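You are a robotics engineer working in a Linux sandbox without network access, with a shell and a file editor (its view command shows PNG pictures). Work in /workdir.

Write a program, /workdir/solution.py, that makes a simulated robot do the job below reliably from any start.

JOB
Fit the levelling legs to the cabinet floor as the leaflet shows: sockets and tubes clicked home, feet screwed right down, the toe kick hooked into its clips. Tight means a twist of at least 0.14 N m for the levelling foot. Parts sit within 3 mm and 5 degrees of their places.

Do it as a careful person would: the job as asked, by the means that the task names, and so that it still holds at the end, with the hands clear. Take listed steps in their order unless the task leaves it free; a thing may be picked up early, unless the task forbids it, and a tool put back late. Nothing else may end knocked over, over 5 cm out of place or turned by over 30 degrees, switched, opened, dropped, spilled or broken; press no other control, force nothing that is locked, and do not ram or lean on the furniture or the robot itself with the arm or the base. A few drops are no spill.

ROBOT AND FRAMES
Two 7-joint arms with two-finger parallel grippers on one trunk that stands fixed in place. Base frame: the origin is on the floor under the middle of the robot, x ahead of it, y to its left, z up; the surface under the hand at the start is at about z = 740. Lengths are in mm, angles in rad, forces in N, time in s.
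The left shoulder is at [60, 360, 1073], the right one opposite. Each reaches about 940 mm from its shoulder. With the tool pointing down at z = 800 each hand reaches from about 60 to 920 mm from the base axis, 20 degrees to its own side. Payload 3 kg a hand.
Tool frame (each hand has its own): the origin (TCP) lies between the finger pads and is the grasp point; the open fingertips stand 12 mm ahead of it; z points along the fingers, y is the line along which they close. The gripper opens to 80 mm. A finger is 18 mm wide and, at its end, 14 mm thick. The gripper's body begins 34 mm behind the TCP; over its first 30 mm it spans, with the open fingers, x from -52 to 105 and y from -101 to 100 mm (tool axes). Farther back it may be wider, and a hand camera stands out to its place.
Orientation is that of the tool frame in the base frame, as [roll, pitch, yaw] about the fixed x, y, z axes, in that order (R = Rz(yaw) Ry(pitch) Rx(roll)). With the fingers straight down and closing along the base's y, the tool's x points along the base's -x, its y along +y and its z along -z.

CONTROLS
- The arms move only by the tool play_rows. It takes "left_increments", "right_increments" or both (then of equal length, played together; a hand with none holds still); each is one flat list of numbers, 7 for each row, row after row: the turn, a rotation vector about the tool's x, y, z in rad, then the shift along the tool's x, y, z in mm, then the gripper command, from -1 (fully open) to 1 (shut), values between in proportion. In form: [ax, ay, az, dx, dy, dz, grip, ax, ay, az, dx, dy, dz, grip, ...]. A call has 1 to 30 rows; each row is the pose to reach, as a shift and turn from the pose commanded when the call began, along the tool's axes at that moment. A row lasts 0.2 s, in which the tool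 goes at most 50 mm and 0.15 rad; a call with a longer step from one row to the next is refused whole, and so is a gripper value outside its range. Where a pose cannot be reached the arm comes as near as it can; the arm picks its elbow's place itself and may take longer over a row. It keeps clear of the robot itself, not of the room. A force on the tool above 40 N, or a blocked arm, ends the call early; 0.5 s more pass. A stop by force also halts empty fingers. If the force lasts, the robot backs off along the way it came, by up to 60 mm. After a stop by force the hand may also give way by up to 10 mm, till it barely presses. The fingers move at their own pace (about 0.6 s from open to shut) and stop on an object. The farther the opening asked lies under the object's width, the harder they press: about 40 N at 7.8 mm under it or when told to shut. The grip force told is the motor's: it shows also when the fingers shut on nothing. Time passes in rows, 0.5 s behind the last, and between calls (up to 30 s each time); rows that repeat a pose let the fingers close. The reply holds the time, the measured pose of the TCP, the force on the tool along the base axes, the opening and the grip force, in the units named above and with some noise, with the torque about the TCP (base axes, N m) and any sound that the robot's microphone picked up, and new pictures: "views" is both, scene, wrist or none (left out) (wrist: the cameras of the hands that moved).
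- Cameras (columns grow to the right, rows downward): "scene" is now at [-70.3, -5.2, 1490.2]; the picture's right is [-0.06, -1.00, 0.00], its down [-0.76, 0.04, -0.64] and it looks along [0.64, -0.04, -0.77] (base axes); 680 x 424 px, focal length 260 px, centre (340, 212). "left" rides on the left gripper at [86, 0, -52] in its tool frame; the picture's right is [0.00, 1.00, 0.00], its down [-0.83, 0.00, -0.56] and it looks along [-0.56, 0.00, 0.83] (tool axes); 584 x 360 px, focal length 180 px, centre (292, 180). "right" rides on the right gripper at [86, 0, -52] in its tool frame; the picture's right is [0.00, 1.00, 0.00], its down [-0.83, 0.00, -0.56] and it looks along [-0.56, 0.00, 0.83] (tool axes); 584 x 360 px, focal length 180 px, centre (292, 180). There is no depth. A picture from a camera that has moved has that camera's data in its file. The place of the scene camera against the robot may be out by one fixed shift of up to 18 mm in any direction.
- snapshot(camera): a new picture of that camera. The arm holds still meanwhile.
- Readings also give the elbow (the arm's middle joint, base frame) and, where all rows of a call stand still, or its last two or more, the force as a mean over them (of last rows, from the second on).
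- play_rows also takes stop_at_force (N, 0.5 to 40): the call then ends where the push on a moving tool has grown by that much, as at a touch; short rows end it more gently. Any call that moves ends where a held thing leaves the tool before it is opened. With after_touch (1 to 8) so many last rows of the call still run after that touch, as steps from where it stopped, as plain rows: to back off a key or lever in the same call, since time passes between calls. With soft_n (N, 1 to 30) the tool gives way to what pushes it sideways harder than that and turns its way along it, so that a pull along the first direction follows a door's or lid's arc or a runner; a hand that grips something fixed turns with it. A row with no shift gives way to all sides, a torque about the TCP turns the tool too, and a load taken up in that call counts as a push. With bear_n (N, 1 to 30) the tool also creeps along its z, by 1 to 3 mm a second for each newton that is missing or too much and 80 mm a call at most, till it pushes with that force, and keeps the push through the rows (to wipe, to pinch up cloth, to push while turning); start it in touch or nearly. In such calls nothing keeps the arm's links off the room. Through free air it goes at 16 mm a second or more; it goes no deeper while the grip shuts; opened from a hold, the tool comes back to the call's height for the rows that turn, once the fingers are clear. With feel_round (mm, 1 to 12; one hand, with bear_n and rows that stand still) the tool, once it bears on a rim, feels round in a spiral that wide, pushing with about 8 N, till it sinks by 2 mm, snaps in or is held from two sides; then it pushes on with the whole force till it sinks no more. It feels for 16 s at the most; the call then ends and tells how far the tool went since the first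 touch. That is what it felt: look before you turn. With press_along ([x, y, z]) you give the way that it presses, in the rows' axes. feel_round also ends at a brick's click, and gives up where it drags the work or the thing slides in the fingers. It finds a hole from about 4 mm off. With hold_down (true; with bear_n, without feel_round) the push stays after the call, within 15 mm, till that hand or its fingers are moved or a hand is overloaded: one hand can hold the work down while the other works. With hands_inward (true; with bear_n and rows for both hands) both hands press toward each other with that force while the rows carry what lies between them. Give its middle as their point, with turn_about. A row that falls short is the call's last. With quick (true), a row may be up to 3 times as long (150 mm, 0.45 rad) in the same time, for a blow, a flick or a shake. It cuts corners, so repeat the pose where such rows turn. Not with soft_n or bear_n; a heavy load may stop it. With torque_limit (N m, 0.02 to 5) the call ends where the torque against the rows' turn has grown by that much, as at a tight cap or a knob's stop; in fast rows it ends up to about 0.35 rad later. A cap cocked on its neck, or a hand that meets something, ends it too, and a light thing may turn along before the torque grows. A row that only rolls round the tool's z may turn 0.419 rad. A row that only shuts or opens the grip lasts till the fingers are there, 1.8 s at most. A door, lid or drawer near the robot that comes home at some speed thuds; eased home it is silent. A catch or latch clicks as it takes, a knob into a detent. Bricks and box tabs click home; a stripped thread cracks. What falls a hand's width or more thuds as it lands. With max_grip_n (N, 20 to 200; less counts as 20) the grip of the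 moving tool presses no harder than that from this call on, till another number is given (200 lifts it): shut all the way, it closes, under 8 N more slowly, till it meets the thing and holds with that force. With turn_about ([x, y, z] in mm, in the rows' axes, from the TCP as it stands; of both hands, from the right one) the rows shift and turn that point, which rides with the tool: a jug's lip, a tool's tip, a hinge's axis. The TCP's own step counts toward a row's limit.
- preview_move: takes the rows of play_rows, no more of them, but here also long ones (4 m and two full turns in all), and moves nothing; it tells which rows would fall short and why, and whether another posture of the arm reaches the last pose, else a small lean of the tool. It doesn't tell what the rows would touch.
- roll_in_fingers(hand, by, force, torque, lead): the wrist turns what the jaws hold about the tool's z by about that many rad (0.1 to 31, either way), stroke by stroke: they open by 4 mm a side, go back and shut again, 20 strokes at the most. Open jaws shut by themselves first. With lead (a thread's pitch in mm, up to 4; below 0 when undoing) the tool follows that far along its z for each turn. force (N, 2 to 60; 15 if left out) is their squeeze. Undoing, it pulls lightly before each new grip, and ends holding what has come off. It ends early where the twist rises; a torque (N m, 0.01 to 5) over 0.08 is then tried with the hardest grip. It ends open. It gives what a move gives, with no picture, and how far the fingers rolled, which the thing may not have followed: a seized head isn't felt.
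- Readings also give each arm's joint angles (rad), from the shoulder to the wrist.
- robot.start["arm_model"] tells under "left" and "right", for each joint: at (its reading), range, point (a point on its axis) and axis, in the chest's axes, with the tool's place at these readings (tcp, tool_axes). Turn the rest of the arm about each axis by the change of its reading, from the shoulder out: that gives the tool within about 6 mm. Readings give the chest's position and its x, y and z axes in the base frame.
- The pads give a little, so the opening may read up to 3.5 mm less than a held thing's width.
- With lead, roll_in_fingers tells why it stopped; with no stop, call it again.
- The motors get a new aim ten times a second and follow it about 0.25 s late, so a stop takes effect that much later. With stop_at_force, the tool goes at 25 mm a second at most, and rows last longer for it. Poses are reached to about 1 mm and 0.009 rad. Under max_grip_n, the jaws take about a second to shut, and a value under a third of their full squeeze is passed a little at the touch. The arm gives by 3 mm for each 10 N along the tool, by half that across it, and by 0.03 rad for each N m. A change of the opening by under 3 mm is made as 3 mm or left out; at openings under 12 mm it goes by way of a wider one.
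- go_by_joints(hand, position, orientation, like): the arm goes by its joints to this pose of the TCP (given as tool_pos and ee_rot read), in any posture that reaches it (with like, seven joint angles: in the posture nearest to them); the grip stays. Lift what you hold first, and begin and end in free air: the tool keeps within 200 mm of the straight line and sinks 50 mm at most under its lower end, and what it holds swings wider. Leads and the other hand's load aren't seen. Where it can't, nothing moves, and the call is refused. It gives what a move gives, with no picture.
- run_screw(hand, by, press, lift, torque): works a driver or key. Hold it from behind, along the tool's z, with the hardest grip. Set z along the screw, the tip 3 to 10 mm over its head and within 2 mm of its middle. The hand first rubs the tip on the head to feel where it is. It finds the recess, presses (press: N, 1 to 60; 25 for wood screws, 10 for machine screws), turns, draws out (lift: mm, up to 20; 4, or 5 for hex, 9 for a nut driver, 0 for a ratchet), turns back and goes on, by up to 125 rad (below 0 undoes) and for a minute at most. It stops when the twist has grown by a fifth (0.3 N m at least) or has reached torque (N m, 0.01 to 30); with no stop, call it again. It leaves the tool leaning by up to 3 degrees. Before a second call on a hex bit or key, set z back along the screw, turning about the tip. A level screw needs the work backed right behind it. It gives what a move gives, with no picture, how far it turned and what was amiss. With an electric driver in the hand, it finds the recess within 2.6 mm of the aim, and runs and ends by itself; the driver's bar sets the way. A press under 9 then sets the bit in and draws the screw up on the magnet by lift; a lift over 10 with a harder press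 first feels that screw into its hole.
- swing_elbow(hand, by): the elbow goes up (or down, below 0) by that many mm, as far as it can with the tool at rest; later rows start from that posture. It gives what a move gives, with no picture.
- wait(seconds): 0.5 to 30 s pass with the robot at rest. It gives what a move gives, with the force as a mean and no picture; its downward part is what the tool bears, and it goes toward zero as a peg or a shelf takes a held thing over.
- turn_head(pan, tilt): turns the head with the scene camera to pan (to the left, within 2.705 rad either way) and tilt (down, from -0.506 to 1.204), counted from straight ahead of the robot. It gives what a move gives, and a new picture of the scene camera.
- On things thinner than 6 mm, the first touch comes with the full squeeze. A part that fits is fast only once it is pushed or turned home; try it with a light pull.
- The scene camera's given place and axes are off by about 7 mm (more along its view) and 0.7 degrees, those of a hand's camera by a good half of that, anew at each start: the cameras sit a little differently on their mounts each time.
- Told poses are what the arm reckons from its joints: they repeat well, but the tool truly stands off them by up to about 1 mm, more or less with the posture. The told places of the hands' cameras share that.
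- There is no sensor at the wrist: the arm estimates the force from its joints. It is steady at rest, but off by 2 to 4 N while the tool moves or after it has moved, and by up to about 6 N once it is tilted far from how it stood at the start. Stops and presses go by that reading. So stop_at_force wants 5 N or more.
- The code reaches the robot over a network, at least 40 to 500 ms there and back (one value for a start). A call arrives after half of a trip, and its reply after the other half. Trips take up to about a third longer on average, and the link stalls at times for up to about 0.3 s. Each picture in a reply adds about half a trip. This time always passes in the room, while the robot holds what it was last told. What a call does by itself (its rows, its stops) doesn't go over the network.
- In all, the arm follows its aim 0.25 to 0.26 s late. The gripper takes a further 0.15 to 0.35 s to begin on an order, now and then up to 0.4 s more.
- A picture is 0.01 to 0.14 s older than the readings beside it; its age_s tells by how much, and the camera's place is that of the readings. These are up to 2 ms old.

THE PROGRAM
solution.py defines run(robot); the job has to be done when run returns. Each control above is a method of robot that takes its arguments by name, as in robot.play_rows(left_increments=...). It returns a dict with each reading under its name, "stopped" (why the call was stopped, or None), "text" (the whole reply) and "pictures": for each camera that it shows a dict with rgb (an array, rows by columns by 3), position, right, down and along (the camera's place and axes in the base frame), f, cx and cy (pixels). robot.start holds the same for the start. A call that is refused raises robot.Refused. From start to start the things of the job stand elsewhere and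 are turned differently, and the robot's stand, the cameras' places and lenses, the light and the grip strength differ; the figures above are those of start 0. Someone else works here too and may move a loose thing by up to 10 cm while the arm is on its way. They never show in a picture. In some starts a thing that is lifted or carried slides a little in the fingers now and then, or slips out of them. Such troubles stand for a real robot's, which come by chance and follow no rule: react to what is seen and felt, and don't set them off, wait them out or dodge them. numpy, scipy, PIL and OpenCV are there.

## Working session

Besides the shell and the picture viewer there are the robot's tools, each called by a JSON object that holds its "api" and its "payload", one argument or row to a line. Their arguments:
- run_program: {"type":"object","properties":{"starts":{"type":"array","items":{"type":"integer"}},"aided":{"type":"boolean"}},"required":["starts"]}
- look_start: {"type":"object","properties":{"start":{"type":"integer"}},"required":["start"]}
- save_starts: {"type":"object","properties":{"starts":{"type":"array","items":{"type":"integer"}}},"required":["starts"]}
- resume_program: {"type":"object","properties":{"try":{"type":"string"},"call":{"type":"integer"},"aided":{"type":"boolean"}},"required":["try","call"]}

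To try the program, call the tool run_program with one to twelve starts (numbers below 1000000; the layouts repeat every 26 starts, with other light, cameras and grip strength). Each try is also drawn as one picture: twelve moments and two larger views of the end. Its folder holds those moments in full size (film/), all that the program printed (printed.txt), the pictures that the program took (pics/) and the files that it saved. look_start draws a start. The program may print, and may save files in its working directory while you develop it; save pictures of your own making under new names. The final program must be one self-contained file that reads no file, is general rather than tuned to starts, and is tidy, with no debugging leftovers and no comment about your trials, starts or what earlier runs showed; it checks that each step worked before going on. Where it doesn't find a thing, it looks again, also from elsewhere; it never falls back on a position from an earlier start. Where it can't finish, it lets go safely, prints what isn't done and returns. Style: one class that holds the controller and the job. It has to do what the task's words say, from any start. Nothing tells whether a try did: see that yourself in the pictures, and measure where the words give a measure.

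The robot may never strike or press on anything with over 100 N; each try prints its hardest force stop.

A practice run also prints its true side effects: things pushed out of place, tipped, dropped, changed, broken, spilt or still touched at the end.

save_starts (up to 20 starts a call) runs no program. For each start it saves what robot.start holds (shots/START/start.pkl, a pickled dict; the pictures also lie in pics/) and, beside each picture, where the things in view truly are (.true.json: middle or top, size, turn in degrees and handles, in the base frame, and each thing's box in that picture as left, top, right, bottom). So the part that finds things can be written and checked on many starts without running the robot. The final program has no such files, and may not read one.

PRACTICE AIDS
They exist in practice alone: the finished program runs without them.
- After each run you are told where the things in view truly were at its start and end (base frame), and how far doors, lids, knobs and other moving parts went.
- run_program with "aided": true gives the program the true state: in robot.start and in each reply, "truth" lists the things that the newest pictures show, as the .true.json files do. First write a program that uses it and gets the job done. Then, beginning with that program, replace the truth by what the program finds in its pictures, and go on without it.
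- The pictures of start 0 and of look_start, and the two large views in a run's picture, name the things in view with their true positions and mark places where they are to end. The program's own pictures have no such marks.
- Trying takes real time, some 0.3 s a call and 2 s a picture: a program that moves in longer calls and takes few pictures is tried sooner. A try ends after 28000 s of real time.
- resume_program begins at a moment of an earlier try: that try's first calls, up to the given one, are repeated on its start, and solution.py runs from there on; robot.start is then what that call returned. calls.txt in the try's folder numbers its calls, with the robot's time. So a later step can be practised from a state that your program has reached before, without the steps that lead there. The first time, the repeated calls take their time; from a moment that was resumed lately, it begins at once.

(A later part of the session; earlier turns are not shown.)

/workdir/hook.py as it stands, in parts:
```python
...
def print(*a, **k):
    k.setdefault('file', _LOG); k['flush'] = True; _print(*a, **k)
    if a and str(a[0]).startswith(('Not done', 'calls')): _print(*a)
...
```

```bash
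cd /workdir && cat src/d_see.py; cat hook.py; cat ed.py
```

```text
    # ------------------------------------------------------------------------ looking

    def look(self, hand):
        """A view from the hand's camera, once the arm has settled."""
        self.state = self.robot.wait(seconds=0.5)
        return self.view_of(hand, self.robot.snapshot(camera=hand)['pictures'][hand])

    def view_of(self, hand, picture):
        axes = squared([picture[key] for key in ('right', 'down', 'along')])
        view = Record(hand=hand, told=pose(picture['position'] + self.offset[hand], axes),
                      f=picture['f'], centre=np.array([picture['cx'], picture['cy']]) - 0.5,
                      tool=self.measured(hand), width=self.state[hand + '_width'], raw=picture['rgb'])
        return self.develop(view)

    def develop(self, view):
        """Give a view the camera's true geometry, the panel as its middle grey, and a mask of the hand."""
        aim_view(view, self.mount[view.hand])
        balanced = (view.raw / self.white[view.hand]).astype(np.float32)
        view.rgb = as_bytes(cv2.GaussianBlur(balanced / 2, (0, 0), 0.6))
        view.visible = ~cover(view, [apply(view.tool, block) for block in finger_blocks(view.width) + BODY_BLOCKS[:1]], 3)
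        view.tones = tones_of(balanced, cover(view, placed_pieces('panel', self.panel.pose) if self.panel else [], 2))
        return view

    def unhidden(self, view, *sought):
        """The view without what the tall boards and the fitted parts hide."""
        boards = [thing for thing in self.things(*sought) if thing.kind in ('kick', 'leaflet')]
        return screened(view, boards + [part for part in self.fitted if all(part is not thing for thing in sought)])

    def look_from(self, hand, tools, costs=0.0):
        """A view from the easiest of some tool poses that is high, clear and in reach, or none."""
        points = self.load_points(hand)
        tools = self.raised(np.array(tools), points)
        angles, strain = self.inverse(hand, tools)
        strain = strain + costs + np.where(self.clearance(carried(tools, points), self.things()) < 24, np.inf, 0)
        for k in np.argsort(strain)[:3]:
            if np.isfinite(strain[k]) and self.travel(hand, angles[k]):
                return self.look(hand)
        return None

    def look_over(self, hand, target, yaw=0.0, pitch=-0.3, away=255):
        """A view of a target, from as nearly the given side as the arm allows."""
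        changes = grid([0, -0.4, 0.4], [0, 0.2, 0.4, 0.6])
        tools = [looking_at(target, away, yaw + change[0], pitch + change[1]) for change in changes]
        return self.look_from(hand, tools, 10 * abs(changes).sum(1))

    def find_panel(self, hand):
        """Where the panel roughly lies, looking from several places if need be."""
        for x, y in ((600, 40), (650, 200), (560, -120), (720, 0)):
            view = self.look_over(hand, np.array([x, y * SIDE[hand], BENCH_Z]), pitch=-0.2, away=330)
            if view:
                middle = np.array([635, 0, BENCH_Z + PANEL_THICKNESS])
                shifts = grid(range(-200, 201, 8), range(-360, 361, 8), [0])
                placed, contrast = max((best_shift([view], 'panel', pose(middle, turn(UP, yaw)), shifts, 6)
                                        for yaw in (-0.1, 0, 0.1)), key=lambda entry: entry[1])
                if contrast > 0.25:
                    yield placed, view

    def calibrate(self, hand):
        """Learn the hand's camera and the arm's offset from the panel; gives the views taken."""
        side = SIDE[hand]
        for placed, first in self.find_panel(hand):
            views = [self.look_over(hand, apply(placed, [0, 25 * side, 0]), yaw * side, pitch, away) for yaw, pitch, away
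                     in ((0, -0.1, 250), (-1.4, -0.35, 225), (-1.4, 0.05, 250), (1.1, -0.35, 215), (1.1, 0, 250))]
            views = [first] + [view for view in views if view]
            inner = apply(placed, grid(range(-80, 81, 20), range(-70, 71, 20), [0]))
            self.white[hand] = 255 * np.median(np.vstack([sample(view.raw, project(view, inner)) for view in views]), 0)
            views = [self.develop(view) for view in views]
            placed, mount, share = fit_panel(views[1:], placed, np.zeros(6), 1, (10, 6, 3, 2))
            if share < 0.6 or len(views) < 4:
                continue
            self.mount[hand] = mount
            if self.panel is None:
                self.panel = Record(kind='panel', pose=placed)
                self.fixtures += [self.panel, Record(kind='jig', pose=placed)]
            views += self.sweep(hand)
            placed, self.mount[hand], _ = fit_panel(views, placed, mount, 1, (2, 2))
            self.offset[hand] = self.panel.pose[:3, 3] - placed[:3, 3]
            self.panel.pose = shifted(placed, self.offset[hand])
            for view in views:
                view.told, view.tool = shifted(view.told, self.offset[hand]), shifted(view.tool, self.offset[hand])
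            return views
        raise Unfinished('the floor panel was not found')

    def sweep(self, hand):
        """Views over the hand's side of the bench, from other places each time."""
        side, angle = SIDE[hand], 2.4 * self.surveys
        change = 35 * min(self.surveys, 1) * np.array([np.cos(angle), np.sin(angle), 0])
        columns = [0] * min(self.surveys, 1) + ([200, 450] if hand == 'left' else [190, 370, 540])
        views = []
        for k, y in enumerate(columns):
            for x, pitch in ((-80, -0.35), (170, -0.1))[::(-1) ** k]:
                views.append(self.look_over(hand, apply(self.panel.pose, change + [x, y * side, -8]), 0, pitch, 260))
        return [view for view in views if view]

    def fit_fixture(self, views, kind, guesses, spread, slack):
        """A fixture looked for round some guesses in the panel's frame; none if it does not show."""
        step = max(spread) / 20
        shifts = grid(*[np.arange(-size, size + 1, step) for size in spread], [0])
        views = best_views(views, apply(self.panel.pose, guesses[0][:3, 3]), 8)
        placed, _ = max((best_shift(views, kind, self.panel.pose @ guess, shifts, step) for guess in guesses),
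                        key=lambda entry: entry[1])
        placed, share = fit_outline(views, kind, placed, slack, (max(step, 5), max(step / 2, 4), 4, 3, 2))
        return Record(kind=kind, pose=placed, views=[]) if share > 0.3 else None

    def find_fixtures(self, views):
        """Add the racks and the leaflet to the model of the bench."""
        for place in ([75, 300, 1], [75, -280, 7]):
            rack = self.fit_fixture(views, 'rack', [pose(place)], (30, 30), [5, 5, 5, 0.001, 0.001, 0.05])
            self.fixtures.append(rack or Record(kind='rack', pose=self.panel.pose @ pose(place)))
        leans = [pose([260, 0, -18], turn(UP, yaw) @ turn([0, 1, 0], -np.pi / 3)) for yaw in np.arange(-0.2, 0.21, 0.05)]
        self.leaflet = self.fit_fixture(views, 'leaflet', leans, (60, 240), [10, 10, 10, 0.03, 0.01, 0.03])
        self.fixtures += [self.leaflet] if self.leaflet else []

    def find_kick(self, views):
        """Find the toe kick where it stands in its holder, which is a fixture from then on."""
        stands = [pose([0, -420, 33], turn(UP, yaw)) for yaw in (0, -0.08, 0.08)]
        self.fixtures = [thing for thing in self.fixtures if thing is not self.kick]
        self.kick = self.fit_fixture(views, 'kick', stands, (120, 120), [5, 5, 5, 0.05, 0.05, 0.05])
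        if self.kick:
            self.fixtures.append(self.kick)
            if all(thing.kind != 'holder' for thing in self.fixtures):
                self.fixtures.append(Record(kind='holder', pose=self.kick.pose))

    def likelihood(self, part):
        """How well a fitted outline is borne out by the way the part would have to lie."""
        points, rests = np.vstack(placed_pieces(part.kind, part.pose)), SHAPES[part.kind].rests
        gap = self.clearance(points[None], self.fixtures)[0]
        rest = min(rests, key=lambda rest: abs(tilt(part.pose) - rest))
        odd = 0.25 * ramp(abs(tilt(part.pose) - rest), 5, 20) + 0.2 * (rests[rest] > 3)
        return part.score * ramp(gap, 24, 9) * ramp(BENCH_Z - points[:, 2].min(), 9, 4) * (1 - odd)

    def find_parts(self, views):
        """All the loose parts that the views show."""
        views = [self.unhidden(view) for view in views]
        middle, guesses, found = self.panel.pose[:2, 3], [], []
        wanted = {kind: count - len(self.legs_with(kind)) for kind, count in NEEDED.items()}
        for tone in {SHAPES[kind].tone for kind in NEEDED if wanted[kind]}:
            for place in blobs(views, tone, middle - [220, 610], middle + [400, 610]):
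                for kind in [kind for kind in NEEDED if wanted[kind] and SHAPES[kind].tone == tone]:
                    guesses += guesses_at(best_views(views, place + 20 * UP, 4), kind, place)
        for guess in sorted(guesses, key=self.likelihood, reverse=True):
            alike = [part for part in found if SHAPES[part.kind].tone == SHAPES[guess.kind].tone]
            room = all(apart(part.pose, guess.pose)[0] > 24 for part in found + self.fitted)
            if (wanted[guess.kind] and room and self.likelihood(guess) > 0.2
                    and filled(guess.views, guess.kind, guess.pose, alike) > 0.4):
                wanted[guess.kind] -= 1
                found.append(guess)
        found = [Record(kind=part.kind, pose=part.pose, views=part.views, vote=0.0, seen_from=[], tries=0)
                 for part in found]
        for part in found:
            self.judge_ends(part, views, self.fixtures + self.fitted + found)
        return found

    def in_sight(self, mouth, camera, things):
        """Whether nothing stands between a camera and the middle of a tube's end."""
        points = apply(mouth, circle(7, 1, 6))
        rays = points + np.arange(2, 150, 4)[:, None, None] * unit(camera - points)
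        return self.clearance(rays.reshape(1, -1, 3), things)[0] > 0

    def judge_ends(self, part, views, things):
        """Turn a tube's pose so that its z points to the end which the views show to be open."""
        if part.kind == 'tube':
            things = [thing for thing in things if thing is not part]
            for view, (mouth, sign) in product(views, zip(mouths(part.pose), (1, -1))):
                shown = bore_shows(view, mouth)
                part.vote += sign * shown if shown and self.in_sight(mouth, view.place, things) else 0
            if part.vote < 0:
                part.pose = part.pose @ OVER
            part.vote = min(abs(part.vote), 1.9)

    def look_into(self, tube):
        """Look at the ends of a tube, from a new place each time, till it is sure which of them is open."""
        while tube.vote < 1 and len(tube.seen_from) < 4:
            tools, costs = [], []
            for mouth, side, pitch, lead in product(mouths(tube.pose), (0, -0.5, 0.5), (-0.1, 0.15), (0, 60)):
                yaw = heading(-mouth[:3, 2]) + side
                tool = looking_at(mouth[:3, 3] - lead * turn(UP, yaw)[:, 0], 210, yaw, pitch)
                camera = apply(self.raised(tool[None], hand_points(80.0))[0], CAMERA_AT)
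                again = sum(ramp(np.linalg.norm(camera - place), 150, 0) for place in tube.seen_from)
                hidden = not self.in_sight(mouth, camera, self.things(tube))
                tools.append(tool)
                costs.append(12 * (1 - unit(camera - mouth[:3, 3]) @ mouth[:3, 2]) + 20 * hidden + 6 * again)
            hand = 'left' if tube.pose[1, 3] > 0 else 'right'
            view = self.look_from(hand, tools, costs) or self.look_from(OTHER[hand], tools, costs)
            if view is None:
                return
            tube.seen_from.append(view.place)
            self.confirm(tube, [view])

    def confirm(self, part, views):
        """Refine the pose of a part from fresh views; false if it is not about where it was."""
        views, play = [self.unhidden(view, part) for view in views], [1, 1, 0.1]
        found = best_shift(views, part.kind, part.pose, grid(range(-30, 31, 2), range(-30, 31, 2), [0]), 2)[0]
        fits = [fit_lying(views, part.kind, start, play, (5, 4, 3, 2)) for start in (part.pose, found)]
        placed, share = max(fits, key=lambda fit: fit[1] - 0.01 * apart(fit[0], part.pose)[0])
        if share < 0.45 or filled(views, part.kind, placed) < 0.35:
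            return False
        known = part.views if apart(placed, part.pose)[0] < 3 else []
        part.pose = fit_lying(views + known, part.kind, placed, play, (3, 2))[0]
        part.views = (views + known)[:5]
        self.judge_ends(part, views, self.things())
        return True

    def undisturbed(self, view):
        """Whether the loose parts that a view shows well are still where they were."""
        view = self.unhidden(view)
        for part in self.loose:
            shown = sample(view.visible, project(view, np.vstack(placed_pieces(part.kind, part.pose)))).mean()
            steep = unit(view.place - part.pose[:3, 3])[2] > 0.55
            if shown > 0.8 and steep and filled([view], part.kind, part.pose) < 0.3:
                return False
        return True

    def missing(self):
        known = [thing.kind for thing in self.things()]
        return [kind for kind, count in {**NEEDED, 'kick': 1}.items() if known.count(kind) < count]

    def survey(self, *views):
        """Find the loose things anew, and look again from elsewhere if some do not show."""
        for _ in range(3):
            self.surveys += 1
            for hand in sorted(HANDS, key=lambda hand: hand in self.parked):
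                views = [*views, *self.sweep(hand)]
            self.find_kick(views)
            self.loose = self.find_parts(views)
            if not self.missing():
                return

    def track_panel(self, view, *others):
        """Follow the panel, which has some play in its jig, and the parts fitted to it."""
        view = screened(view, self.loose + self.fitted + list(others))
        placed = fit_panel([view], self.panel.pose, self.mount[view.hand], 1e-3, (4, 3, 2))[0]
        if apart(placed, self.panel.pose)[0] < 6:
            for part in self.fitted:
                part.pose = placed @ np.linalg.inv(self.panel.pose) @ part.pose
            self.panel.pose = placed

    def look_in_hand(self, hand):
        """Measure how the part sits in the fingers; gives the view, or none if the part does not show.

        It may sit a little off, or it may have slid down, as the hand stands now or stood at the pick.
        """
        load, view = self.held[hand], self.look(hand)
        kind, expected = load.part.kind, view.tool @ load.within
        fits = [(fit_held(view, kind, expected), 0.0)]
        for down in (-UP, view.tool[:3, :3] @ load.down):
            down = unit(down - view.tool[:3, 1] * (down @ view.tool[:3, 1]))
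            slid = best_shift([view], kind, expected, np.outer(np.arange(5, 31), down), H2)[0]
            fits.append((fit_held(view, kind, slid), H4))
        (best, worth), _ = max(fits, key=lambda fit: fit[0][1] + H3 * filled([view], kind, fit[0][0]) - fit[1])
        if worth < H1:
            return None
        load.within, load.part.pose = np.linalg.inv(view.tool) @ best, best
        return view


# ======================================================================== development hook
import pickle, time, traceback, base64, zlib
np.set_printoptions(precision=1, suppress=True, linewidth=200)
RESUME = None
_LOG = open('log.txt', 'w'); _print = print
def print(*a, **k):
    k.setdefault('file', _LOG); k['flush'] = True; _print(*a, **k)
    if a and str(a[0]).startswith(('Not done', 'calls')): _print(*a)
class Spy:
    def __init__(s, r):
        s.r = r; s.start = r.start; s.Refused = r.Refused; s.n = 0; s.t = 0; s.truth = None; s.trace = open('trace.txt', 'w')
    def __getattr__(s, name):
        f = getattr(s.r, name)
        def g(**kw):
            try: rep = f(**kw); s.n += 1
            except s.r.Refused as e:
                print('   REFUSED', s.n, name, str(e)[:200]); raise
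            s.t = rep.get('time', s.t)
            if name == 'snapshot': s.truth = rep.get('truth')
            else:
                h = kw.get('hand') or ('left' if 'left_increments' in kw else 'right' if 'right_increments' in kw else getattr(s, 'h', 'left')); s.h = h
                extra = [l for l in rep['text'].split('\n') if l and not l.startswith(('left_', 'right_', 'chest', 'head', 'time', 'left joints', 'right joints', 'stops so'))]
                opt = {k: v for k, v in kw.items() if k in ('bear_n', 'feel_round', 'stop_at_force', 'by', 'torque')}
                inc = kw.get(h + '_increments')
                line = '%d %.0fs %s %s %s %s -> %s F%s w%.1f %s' % (s.n, s.t, name, h[0], opt or '', '%dx%s' % (len(inc) // 7, np.array(inc[-4:])) if inc else '', rep[h + '_tool_pos'], rep[h + '_ft_force'], rep[h + '_width'], extra or '')
                print(line, file=s.trace, flush=True)
                if (rep['stopped'] and (not opt or 'limit' in rep['stopped'])) or any(w in rep['text'] for w in ('thud', 'crack', 'fell short', 'short of')): print('   !!', line[:420])
            return rep
        return g
VIEWS = []
def _err(S, kind, placed):
    T = [t for t in (S.robot.truth or []) if t['name'].endswith(kind if kind != 'kick' else 'board')]
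    if not T: return ''
    c = apply(placed, [10.3, 0, 0]) if kind == 'clip' else apply(placed, [0, 5, 0]) if kind == 'kick' else placed[:3, 3]
    t = min(T, key=lambda t: np.linalg.norm(c - t['centre']))
    e = 'err%s dt%.0f' % (c - t['centre'], tilt(placed) - t['tilt'])
    if kind == 'clip': e += ' dyaw%.0f' % ((np.degrees(heading(placed[:3, 0])) - t['yaw'] + 270) % 360 - 180)
    return e
def _wrap(name, after=None, before=None):
    if not hasattr(LegFitter, name): return
    f = getattr(LegFitter, name)
    def g(S, *a, **k):
        if before: before(S, *a)
        t0 = time.process_time()
        try: r = f(S, *a, **k)
        except Lost:
            print('  [%d] %s LOST' % (S.robot.n, name)); raise
        if after:
            m = after(S, r, *a)
            if m is not None:
                m = '  [%d %.0fs] %s %s' % (S.robot.n, S.robot.t, name.replace('next_', ''), m); print(m, flush=True); print(m, file=S.robot.trace, flush=True)
        return r
    setattr(LegFitter, name, g)
_VF = open('views.pkl', 'wb')
def _flush():
    while VIEWS: pickle.dump(VIEWS.pop(0), _VF); _VF.flush()
def _keep(S, v, hand):
    _flush()
    VIEWS.append(dict(n=S.robot.n, hand=hand, told=v.told, f=v.f, centre=v.centre, tool=v.tool, width=v.width, offset=S.offset[hand].copy(),
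                      jpg=cv2.imencode('.png', v.raw)[1], truth=S.robot.truth))
def _dump(S, *a):
    keep = [(t, t.views) for t in S.things() + [S.kick] if hasattr(t, 'views')]
    for t, _ in keep: t.views = []
    pickle.dump({k: v for k, v in vars(S).items() if k != 'robot'}, open('state_%04d.pkl' % S.robot.n, 'wb'))
    for t, v in keep: t.views = v
def _pl(S, p, *a):
    if p is None: return 'NONE'
    return '%s %s at%s t%d lean%d gap%d cost%.0f -> %s' % (p.hand + ' ROUGH' * p.grip.rough, p.part.kind, p.part.pose[:3, 3].round(), tilt(p.part.pose), 180 - tilt(p.tool), p.gap, p.cost,
        'rest t%d lean%d at%s' % (tilt(p.rest.pose), 180 - tilt(p.place.pose @ p.grip.tool), p.place.pose[:2, 3].round()) if p.rest else 'fit')
_wrap('look', lambda S, v, hand: _keep(S, v, hand))
_wrap('next_plan', _pl, _dump)
_wrap('hang_kick', lambda S, r: str(r), _dump)
_wrap('find_parts', lambda S, r, v: ' '.join('%s%d' % (p.kind[0], tilt(p.pose)) + ('v%.0f' % p.vote if p.kind == 'tube' else '') for p in r), _dump)
_wrap('calibrate', lambda S, r, h: '%s off%s mount%s panel%s' % (h, S.offset[h], S.mount[h] * [1, 1, 1, 1e3, 1e3, 1e3], S.panel.pose[:3, 3]))
_wrap('confirm', lambda S, r, p, v: '%s %s t%d v%.1f %s' % (r, p.kind, tilt(p.pose), getattr(p, 'vote', 0), _err(S, p.kind, p.pose)))
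_wrap('undisturbed', lambda S, r, v: None if r else 'False')
_wrap('pick', lambda S, r, p: None if r else 'False')
_wrap('travel', lambda S, r, *a: None if r else 'False')
_wrap('reach', lambda S, r, *a: None if r else 'False')
def _ih(S, r, h):
    L = S.held[h]
    m = getattr(S, '_w0', np.eye(4)); d = apart(m, L.within)
    VIEWS[-1].update(kind=L.part.kind, nominal=m, found=L.within)
    if r is None: return 'None w%.1f' % S.state[h + '_width']
    return 'moved%s %.1fdeg w%.1f %s' % (L.within[:3, 3] - m[:3, 3], d[1], S.state[h + '_width'], _err(S, L.part.kind, L.part.pose))
_wrap('look_in_hand', _ih, lambda S, h: setattr(S, '_w0', S.held[h].within))
_wrap('slide_in', lambda S, r, h, f: '%s h%.1f off%s' % (r, S.height(h), (S.measured(h) @ S.held[h].within)[:2, 3] - f[:2, 3]))
_wrap('skew_of', lambda S, r, c: '%.1fdeg %s' % (np.degrees(r), _err(S, 'clip', c.pose)))
_wrap('set_down', lambda S, r, *a: None if r else 'False')
for _n in ('click_home', 'screw_down', 'put_aside', 'free_hands'): _wrap(_n, lambda S, r, *a: str(r))
def run(robot):
    spy = Spy(robot)
    if RESUME:
        S = LegFitter.__new__(LegFitter); vars(S).update(pickle.loads(zlib.decompress(base64.b64decode(RESUME[1])))); S.robot = spy; spy.n = RESUME[0]
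        LegFitter.survey_bench = lambda S: None
    else: S = LegFitter(spy)
    try: S.work()
    except Exception: traceback.print_exc(file=_LOG); _print(traceback.format_exc()[-400:])
    _dump(S); _flush()
    print('calls', spy.n, 'rss', __import__('resource').getrusage(0).ru_maxrss // 1024, 'time %.0f' % spy.t, 'cpu %.0f' % time.process_time())
def sub(path, old, new):
    path='/workdir/src/'+{'a':'a_head','b':'b_vision','c':'c_motion','d':'d_see','e':'e_job'}[path]+'.py'
    s=open(path).read()
    assert s.count(old)==1, (path, old, s.count(old))
    open(path,'w').write(s.replace(old,new))
def method(path, name, new):
    """replace a method or function by name"""
    import re
    path='/workdir/src/'+{'a':'a_head','b':'b_vision','c':'c_motion','d':'d_see','e':'e_job'}[path]+'.py'
    s=open(path).read()
    m=re.search(r'^( *)def %s\(.*?\n(?=\n\1(?:def |@|# -)|\n\n\S|\Z)'%name, s, re.S|re.M)
    assert m, name
    open(path,'w').write(s[:m.start()]+new.lstrip('\n')+s[m.end():])
```

View /workdir/start0/pics/000_scene.png

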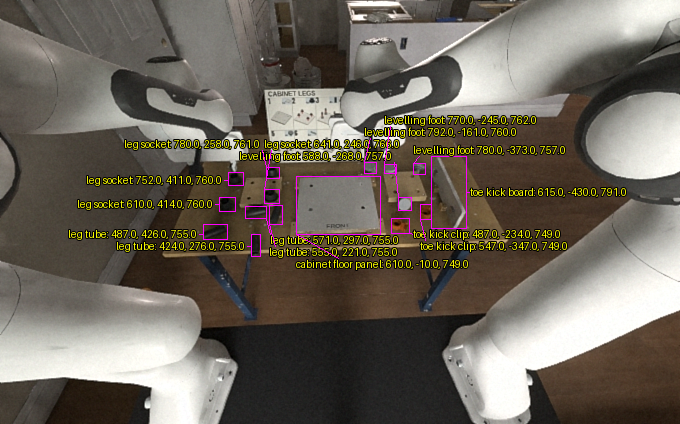

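```bash
cd /workdir && ls runs | tail -15; ls runs/018_start16 | head -20; cat an.py; cat lg.py; grep -n "slide_in\|click_home\|LOST\|ROUGH" runs/018_start16/log.txt | head -60
```

```text
017_start8
017_start9
018_start15
018_start16
018_start17
018_start18
018_start19
018_start20
018_start21
018_start22
018_start23
018_start24
018_start3
018_start4
019_start4
calls.txt
film
film.png
log.txt
pics
printed.txt
solution.py
state_0049.pkl
state_0070.pkl
state_0092.pkl
state_0116.pkl
state_0158.pkl
state_0180.pkl
state_0217.pkl
state_0262.pkl
state_0268.pkl
state_0288.pkl
state_0356.pkl
state_0386.pkl
state_0417.pkl
import sys,re,glob,os
# an.py batchprefix : anomalies only
for d in sorted(glob.glob('runs/%s*'%sys.argv[1]),key=lambda d:int(d.split('start')[1])):
    out=[]
    for l in open(d+'/log.txt'):
        bad=re.search(r'False|LOST|None|NONE|!!|REFUSED|ROUGH|Not done|Trace|find_parts|nudge',l) and not re.search(r'free_hands|put_aside None|hang_kick None|pick LOST|find_parts',l)
        m=re.search(r'skew_of (-?[\d.]+)',l)
        if m and abs(float(m.group(1)))>2.8: bad=True
        m=re.search(r'look_in_hand moved\[(.*?)\] ([\d.]+)deg',l)
        if m and (max(abs(float(x)) for x in m.group(1).split())>4 or float(m.group(2))>5): bad=True
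        m=re.search(r'(?:confirm True|look_in_hand).*err\[(.*?)\] dt(-?\d+)',l)
        if m and (sum((float(x)+o)**2 for x,o in zip(m.group(1).split(),(0,0,1.5)))>25 or abs(int(m.group(2)))>6): bad=True
        if bad:
            l=re.sub(r' \d+s\]',']',l.strip()); out.append(re.sub(r'\s+',' ',l).replace('[ ','[')[:int(os.environ.get('W',140))])
    print('==',d[5:],'surveys',open(d+'/log.txt').read().count('find_parts')); N=int(os.environ.get('N',14))
    for l in out[:N]: print('  ',l)
    if len(out)>N: print('   ...',len(out))
import sys,re
# lg.py run [from [to]] : log without routine successes
d=sys.argv[1]; a=int(sys.argv[2]) if len(sys.argv)>2 else 0; b=int(sys.argv[3]) if len(sys.argv)>3 else 99999
n=0
for l in open('runs/%s/log.txt'%d):
    m=re.match(r'\s*(?:\[|!! |REFUSED )(\d+)',l)
    if m: n=int(m.group(1))
    if not a<=n<=b: continue
    if re.search(r'click_home True|slide_in True|screw_down True|calibrate|free_hands|put_aside None',l): continue
    l=re.sub(r' \d+s\]',']',l.strip()); l=re.sub(r'\s+',' ',l).replace('[ ','[')
    print(l[:int(__import__('os').environ.get('W',170))])
7:  [63 110s] slide_in True h8.7 off[ 0.4 -0.5]
8:  [70 121s] click_home True
12:  [85 156s] slide_in True h8.1 off[ 0.7 -0.7]
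13:  [92 167s] click_home True
17:  [109 206s] slide_in True h9.0 off[-0.8 -0.6]
18:  [116 217s] click_home True
22:  [126] set_down LOST
23:  [127] set_down LOST
24:  [127] put_aside LOST
33:  [201 358s] slide_in True h8.8 off[-1.  -0.3]
34:  [208 369s] click_home True
41:  [230] set_down LOST
53:  [323 613s] slide_in False h62.1 off[0.7 0.4]
76:  [475] pick LOST
90:  [609 1070s] slide_in False h120.2 off[ 2.  -0.3]
92:  [624 1106s] slide_in True h40.0 off[-1.  -1.7]
93:  [631 1117s] click_home True
106:  [647] set_down LOST
107:  [647] put_aside LOST
121:  [700] pick LOST
136:  [817] pick LOST
147:  [869] pick LOST
156:  [970] pick LOST
170:  [1024] pick LOST
179:  [1073] pick LOST
191:  [1155] pick LOST
198:  [1199] pick LOST
207:  [1244] pick LOST
218:  [1298] pick LOST
229:  [1352] pick LOST
```

```bash
cd /workdir && python3 lg.py 018_start16 208 720; awk '$1>=296 && $1<=330' runs/018_start16/trace.txt | cut -c1-230
```

```text
[213] confirm True tube t89 v1.0 err[2.2 0.9 -1. ] dt-0
[215] confirm True tube t90 v0.5 err[1.9 1.3 -1. ] dt0
[217] confirm True tube t90 v1.3 err[1.8 1.3 -1. ] dt0
[217] plan right tube at[605. 265. 754.] t89 lean39 gap10 cost26 -> rest t0 lean50 at[553. -58.]
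[225] confirm True tube t89 v1.0 err[2.2 0.8 -1.1] dt-0
!! 230 414s play_rows r 5x[75.5 0.1 -89.1 1. ] -> [576.8, 267.4, 886.3] F[0.4, -0.9, -1.9] w0.0 ['stopped in row 5 (right hand): the held thing left the tool; the command
[230] set_down LOST
[262] find_parts t89v0 f0 f1 c0 t90v2 t89v2 c1 f0 t89v0 f0
[264] confirm True tube t89 v0.4 err[1.8 1. -1.3] dt-0
[266] confirm True tube t89 v1.1 err[1.8 1. -1.3] dt-0
[268] confirm True tube t90 v1.0 err[2.1 0. -1.8] dt0
[268] plan left tube at[561. 171. 754.] t90 lean30 gap5 cost30 -> rest t0 lean59 at[553. -58.]
[273] confirm True tube t90 v1.7 err[2.2 1.8 -1.3] dt0
[281] look_in_hand moved[-0.4 0. 0.1] 0.0deg w28.8 err[1.2 0.5 1. ] dt-1
[288] plan left tube at[553. -58. 793.] t0 lean0 gap12 cost3 -> fit
[293] confirm True tube t0 v1.9 err[1.3 0.8 -1.1] dt0
[300] look_in_hand moved[-0.9 0.1 -0.1] 1.5deg w28.1 err[1. 0.8 19.5] dt2
[323] slide_in False h62.1 off[0.7 0.4]
!! 324 615s play_rows l 4x[-1.4 -0.6 -97.5 1. ] -> [621.0, -158.0, 937.9] F[-1.1, 1.9, -0.3] w0.0 ['stopped in row 4 (left hand): the held thing left the tool; the comman
[356] find_parts f0 t89v0 f0 c0 t87v2 t89v2 c0 f0 f0
[386] find_parts f0 f0 c0 t89v0 t90v2 t89v2 f9 c0 f0
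[417] find_parts f0 f8 t90v0 f0 t89v2 f0 c0 t89v2 c0 t89v0
[420] confirm True tube t89 v0.1 err[2. 0.6 -3. ] dt-0
[422] confirm True tube t89 v0.8 err[1.8 0.6 -2.9] dt-0
[424] confirm True tube t89 v1.3 err[1.7 0.7 -2.8] dt-0
[426] confirm False tube t89 v0.0 err[314.5 -35.5 -4.5] dt-0
[428] confirm True tube t89 v0.0 err[314.5 -35.6 -4.4] dt-0
[430] confirm False tube t89 v0.0 err[314.5 -35.6 -4.4] dt-0
[432] confirm True tube t89 v0.0 err[314.6 -35.5 -4.4] dt-0
[432] plan right tube at[654. 134. 752.] t89 lean29 gap4 cost32 -> rest t0 lean59 at[552. -59.]
[440] confirm True tube t90 v0.8 err[-67.1 -8.3 -2.8] dt0
[441] pick False
[446] confirm False tube t90 v0.8 err[-67.1 -8.3 -2.8] dt0
[446] plan right tube at[490. 216. 754.] t89 lean0 gap12 cost43 -> rest t89 lean0 at[552. -59.]
[454] confirm True tube t89 v1.9 err[1. 1.3 -1.4] dt-0
[462] look_in_hand moved[-0.1 0.1 -0.6] 1.1deg w28.8 err[-0.4 -1. -1.3] dt1
!! 469 845s play_rows r 3x[1. 0.1 -64.6 -0.1] -> [532.2, -70.1, 892.6] F[1.9, 1.2, -0.4] w45.9 ['heard: thud']
[469] plan left tube at[552. -59. 772.] t89 lean30 gap6 cost30 -> rest t0 lean59 at[552. -59.]
[475] undisturbed False
[475] pick LOST
[506] find_parts f0 f0 c0 t89v2 f0 c0 t89v1 f0
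[536] find_parts f0 f1 c0 f0 t89v2 t89v1 c0 f6 t18v0
[567] find_parts f0 f0 c0 t89v1 f0 t89v2 f0 c0 t166v2
[570] confirm True tube t89 v0.7 err[1.3 1.5 -1.9] dt-0
[572] confirm True tube t89 v1.5 err[1.3 1.4 -1.9] dt-0
[572] plan right tube at[598. 247. 753.] t89 lean29 gap11 cost26 -> rest t0 lean59 at[552. -59.]
[580] confirm True tube t90 v1.9 err[1.4 1.2 -1.5] dt0
[588] look_in_hand moved[0.1 -0. -0.5] 2.7deg w29.4 err[0.2 -1.7 -0.6] dt1
[593] plan left tube at[552. -59. 793.] t0 lean0 gap12 cost3 -> fit
[601] confirm True tube t0 v1.9 err[0.2 2. -9. ] dt-2
[608] look_in_hand moved[-2. 0.1 -1.3] 3.0deg w29.5 err[4.5 0. -7.3] dt2
[609] reach False
[609] slide_in False h120.2 off[2. -0.3]
[612] look_in_hand moved[-0.3 0.1 -0.6] 0.3deg w29.5 err[4.3 -0.2 -6.8] dt-4
[631] plan right tube at[618. -164. 799.] t166 lean36 gap12 cost46 -> rest t89 lean40 at[555. -65.]
[638] confirm True tube t167 v1.9 err[1. -1.8 -12.8] dt166
[644] travel False
[644] set_down False
!! 645 1142s go_by_joints r -> [570.4, -112.0, 949.1] F[12.6, -24.6, 21.7] w31.6 ['stopped (right hand): the force on the tool passed its limit at 59 N (the readings are 
[645] travel False
[645] set_down False
!! 646 1145s go_by_joints r -> [615.1, -83.3, 949.0] F[2.3, -2.3, -5.7] w27.2 ['stopped (right hand): the force on the tool passed its limit at 43 N (the readings are fro
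[646] travel False
[646] set_down False
!! 647 1147s go_by_joints r -> [610.3, -103.8, 931.0] F[1.7, 2.7, 2.3] w0.0 ['heard: thud', 'stopped (right hand): the force on the tool passed its limit at 40 N (the rea
[647] travel False
[647] set_down LOST
[647] put_aside LOST
[678] find_parts f0 c0 c0 f1 f0 t89v1 f0 t105v0 t89v0
[680] confirm True tube t89 v0.6 err[1.8 1.1 -1.2] dt-0
[682] confirm True tube t89 v1.3 err[1.8 1.1 -1.2] dt-0
[684] confirm False tube t105 v0.4 err[-262.6 414. 9.3] dt15
[686] confirm False tube t105 v0.4 err[-262.6 414. 9.3] dt15
[688] confirm False tube t105 v0.4 err[-262.6 414. 9.3] dt15
[690] confirm False tube t105 v0.4 err[-262.6 414. 9.3] dt15
[692] confirm True tube t89 v0.1 err[-113.3 -39.8 -26.9] dt88
[694] confirm True tube t89 v1.0 err[-112.2 -48.6 -26.9] dt88
[696] confirm True tube t89 v1.9 err[-112.2 -48.6 -26.9] dt88
[696] plan left tube at[458. 564. 764.] t105 lean55 gap12 cost28 -> rest t0 lean50 at[731. -63.]
[700] undisturbed False
[700] pick LOST
296 523s play_rows l  5x[0. 0. 0. 1.] -> [552.9, -58.4, 816.8] F[-0.6, 1.0, -0.8] w28.8 
297 524s play_rows l  4x[  0.1   0.  -25.    1. ] -> [553.2, -58.2, 841.1] F[-0.5, 1.7, -0.5] w28.1 
298 526s play_rows l  4x[  0.4   0.1 -99.2   1. ] -> [553.3, -57.6, 940.4] F[-1.1, 0.9, -1.0] w28.1 
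299 532s go_by_joints l   -> [621.7, -158.0, 939.7] F[-1.8, 3.6, 0.1] w28.1 
301 536s play_rows l {'stop_at_force': 12} 9x[ 0.4 -0.7 88.5  1. ] -> [621.5, -158.5, 851.4] F[-0.7, 1.2, -1.5] w28.1 
302 539s play_rows l {'bear_n': 8} 10x[0. 0. 0. 1.] -> [622.3, -158.9, 844.6] F[-2.2, 3.0, 7.4] w28.1 
303 542s play_rows l {'bear_n': 8} 10x[0. 0. 0. 1.] -> [622.4, -159.0, 844.6] F[-3.0, 3.5, 7.7] w28.1 
304 558s play_rows l {'bear_n': 10, 'feel_round': 4} 8x[0. 0. 0. 1.] -> [619.3, -157.3, 843.4] F[-1.8, 1.9, 7.6] w28.1 ['the left tool went since the first touch: [-3.2, 1.6, -1.2]']
305 561s play_rows l {'bear_n': 8} 10x[0. 0. 0. 1.] -> [619.4, -157.2, 843.4] F[-2.0, 1.7, 7.9] w28.1 
306 562s play_rows l  1x[ 0.1 -0.  -2.8  1. ] -> [619.4, -157.2, 843.6] F[-1.3, 0.7, 3.1] w28.1 
307 563s play_rows l  2x[ 0.2 -0.1 -7.6  1. ] -> [618.0, -156.8, 847.9] F[-1.3, -0.6, -2.0] w28.1 
308 565s play_rows l {'stop_at_force': 12} 1x[ 0.9 -1.7 -3.3  1. ] -> [617.6, -157.8, 851.8] F[-1.4, 2.7, -0.5] w28.1 
309 567s play_rows l {'bear_n': 8} 10x[0. 0. 0. 1.] -> [617.6, -158.4, 843.8] F[-0.3, 4.0, 7.3] w28.1 
310 570s play_rows l {'bear_n': 8} 10x[0. 0. 0. 1.] -> [617.6, -158.3, 843.8] F[-0.3, 3.9, 7.2] w28.1 
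311 579s play_rows l {'bear_n': 10, 'feel_round': 4} 8x[0. 0. 0. 1.] -> [617.6, -159.5, 842.5] F[1.8, -0.1, -0.2] w28.1 ['the left tool went since the first touch: [0.1, -1.0, -1.4]', 'heard: snap', 'stopped in row 8 (left hand): 
312 582s play_rows l {'bear_n': 8} 10x[0. 0. 0. 1.] -> [618.5, -159.5, 842.5] F[2.1, 1.7, 7.0] w28.1 
313 583s play_rows l  1x[ 0.1 -0.  -2.5  1. ] -> [618.4, -159.5, 842.5] F[3.6, 0.5, 3.6] w28.1 
314 584s play_rows l  2x[ 0.2 -0.  -8.7  1. ] -> [618.1, -158.6, 842.8] F[5.4, -1.2, -10.2] w28.1 
315 585s play_rows l {'stop_at_force': 12} 2x[-6.9 -0.1 -8.4  1. ] -> [623.1, -158.9, 851.9] F[-4.0, 4.2, -9.7] w28.1 
316 586s play_rows l {'stop_at_force': 12} 1x[-2.2  0.3  0.8  1. ] -> [623.2, -158.9, 851.9] F[-7.7, 5.3, -7.4] w28.1 
317 587s play_rows l {'stop_at_force': 12} 1x[-2.1  0.4  0.8  1. ] -> [623.4, -158.9, 851.9] F[-13.6, 6.9, -4.7] w28.1 
318 589s play_rows l {'bear_n': 8} 10x[0. 0. 0. 1.] -> [623.3, -161.2, 842.5] F[-16.9, 5.9, 8.2] w28.1 
319 592s play_rows l {'bear_n': 8} 10x[0. 0. 0. 1.] -> [623.3, -161.2, 842.5] F[-16.8, 6.1, 8.0] w28.1 
320 609s play_rows l {'bear_n': 10, 'feel_round': 4} 8x[0. 0. 0. 1.] -> [622.1, -158.6, 842.3] F[-5.3, 7.4, 7.8] w28.1 ['the left tool went since the first touch: [-1.1, 2.5, -0.3]']
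321 611s play_rows l {'bear_n': 8} 10x[0. 0. 0. 1.] -> [622.1, -158.6, 842.3] F[-5.1, 7.6, 7.7] w28.1 
322 612s play_rows l  1x[-0.  -0.  -2.8  1. ] -> [622.1, -158.5, 842.3] F[-3.2, 3.8, 2.3] w28.1 
323 613s play_rows l  2x[-0.2 -0.  -8.9  1. ] -> [621.0, -158.0, 843.2] F[-1.7, 2.4, -8.7] w28.1 
324 615s play_rows l  4x[ -1.4  -0.6 -97.5   1. ] -> [621.0, -158.0, 937.9] F[-1.1, 1.9, -0.3] w0.0 ['stopped in row 4 (left hand): the held thing left the tool; the commanded pose is now the measured one']
325 617s play_rows l  5x[ 0.  0.  0. -1.] -> [621.1, -158.1, 938.3] F[-1.0, 2.3, 0.0] w79.7 
326 618s go_by_joints l   -> [601.2, -31.1, 922.4] F[-0.1, 1.2, 0.2] w79.7 
328 621s go_by_joints l   -> [776.3, -31.5, 904.9] F[-0.8, 2.4, 0.2] w79.7 
330 622s go_by_joints l   -> [808.8, 168.5, 918.0] F[-1.2, 1.1, 0.4] w79.7 
```

```bash
cd /workdir && grep -H "left the tool" runs/01[3-8]*/trace.txt | sed 's/runs\///; s/\/trace.txt//' | cut -c1-130; echo; for d in runs/018*; do grep -H "look_in_hand" $d/log.txt | python3 -c "
import sys,re
for l in sys.stdin:
    m=re.search(r'err\[(.*?)\]',l)
    mv=re.search(r'moved\[(.*?)\]',l)
    if not m or max(abs(float(x)) for x in m.group(1).split())>6 or max(abs(float(x)) for x in mv.group(1).split())>6: print(l.strip()[5:150])
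"; done
```

```text
013_start6:232 460s go_by_joints r   -> [509.7, 52.2, 898.4] F[0.0, -2.0, -0.5] w0.0 ['stopped (right hand): the held thing left t
017_start12:89 184s play_rows r  5x[   1.1   -1.6 -117.4    1. ] -> [526.4, 263.4, 911.5] F[0.6, 1.7, -0.1] w29.7 ['heard: thud', 
017_start12:375 881s play_rows r  4x[ 16.1  -0.1 -19.1   1. ] -> [648.1, -165.0, 803.3] F[4.5, 0.0, 1.4] w0.0 ['stopped in row 4 (
017_start4:250 596s go_by_joints l   -> [631.5, 79.3, 919.6] F[0.1, 0.9, 2.3] w0.0 ['heard: thud', 'stopped (left hand): the held 
018_start16:126 232s play_rows l  5x[ -20.3    0.4 -114.3    1. ] -> [847.5, 188.7, 910.1] F[-2.1, 1.4, 1.0] w8.3 ['heard: thud', 
018_start16:230 414s play_rows r  5x[ 75.5   0.1 -89.1   1. ] -> [576.8, 267.4, 886.3] F[0.4, -0.9, -1.9] w0.0 ['stopped in row 5 
018_start16:324 615s play_rows l  4x[ -1.4  -0.6 -97.5   1. ] -> [621.0, -158.0, 937.9] F[-1.1, 1.9, -0.3] w0.0 ['stopped in row 4
018_start17:412 782s play_rows r  4x[  0.2  -0.5 -99.7   1. ] -> [596.7, -110.7, 941.1] F[-1.4, 0.0, 0.3] w0.0 ['heard: thud', 'st
018_start19:152 283s go_by_joints r   -> [582.3, 73.4, 914.7] F[-1.2, 0.6, -1.0] w0.0 ['heard: thud', 'stopped (right hand): the h
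018_start19:442 803s play_rows r  4x[  0.   -0.1 -25.    1. ] -> [813.4, -244.2, 801.2] F[-0.7, -0.2, -0.7] w36.3 ['stopped in row
018_start23:187 331s go_by_joints l   -> [898.7, 210.8, 909.8] F[-1.1, 0.2, -1.3] w0.0 ['heard: thud', 'stopped (left hand): the h
018_start23:540 1015s play_rows l {'stop_at_force': 12} 12x[ 11.9   0.1 112.4   1. ] -> [629.0, -5.8, 834.3] F[0.2, 0.1, -1.3] w27
018_start24:149 291s play_rows r  4x[ -0.1   0.  -25.    1. ] -> [631.7, 33.4, 817.1] F[1.6, 0.9, -2.2] w31.6 ['stopped in row 4 (
018_start24:572 1316s play_rows r  4x[  5.1   0.7 -98.8   1. ] -> [632.5, 88.8, 914.2] F[0.6, 0.1, -2.2] w37.6 ['stopped in row 4 
018_start4:79 127s play_rows l  5x[   0.     0.2 -110.8    1. ] -> [729.9, 434.2, 813.0] F[-1.3, 0.0, 0.6] w0.0 ['stopped in row 1

018_start16/log.txt:  [300 532s] look_in_hand moved[-0.9  0.1 -0.1] 1.5deg w28.1 err[ 1.   0.8 19.5] dt2
018_start16/log.txt:  [608 1067s] look_in_hand moved[-2.   0.1 -1.3] 3.0deg w29.5 err[ 4.5  0.  -7.3] dt2
018_start16/log.txt:  [612 1072s] look_in_hand moved[-0.3  0.1 -0.6] 0.3deg w29.5 err[ 4.3 -0.2 -6.8] dt-4
018_start17/log.txt:  [62 95s] look_in_hand None w39.4
018_start17/log.txt:  [64 97s] look_in_hand None w39.4
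018_start17/log.txt:  [259 446s] look_in_hand moved[-0.7  0.1 -0. ] 1.1deg w28.5 err[ 1.7 -0.7 20. ] dt1
018_start17/log.txt:  [286 536s] look_in_hand moved[ 0.2 -0.1  0. ] 0.4deg w28.1 err[ 0.   1.4 17.9] dt-3
018_start17/log.txt:  [313 614s] look_in_hand moved[ 0.2  0.1 -0.2] 0.5deg w28.1 err[ 2.9 -0.2 18.1] dt-4
018_start17/log.txt:  [317 622s] look_in_hand moved[-0.2  0.  -0.6] 0.0deg w28.1 err[ 2.8 -0.4 18.6] dt-4
018_start21/log.txt:  [295 527s] look_in_hand None w28.8
018_start22/log.txt:  [259 564s] look_in_hand None w29.1
018_start4/log.txt:  [218 378s] look_in_hand None w29.5
018_start4/log.txt:  [388 695s] look_in_hand moved[ 0.1 -0.1  0.4] 0.2deg w28.9 err[ 1.4 -1.5 13.5] dt0
018_start4/log.txt:  [409 746s] look_in_hand moved[-1.3 -0.1 -0.1] 2.3deg w28.5 err[ 3.8 -0.  11.7] dt0
018_start4/log.txt:  [414 754s] look_in_hand moved[-0.4 -0.1 -0.1] 0.5deg w28.5 err[ 5.3 -2.8 12.5] dt-5
018_start4/log.txt:  [418 762s] look_in_hand moved[-0.1 -0.1 -0. ] 0.1deg w28.5 err[ 5.2 -2.6 12.3] dt-5
```

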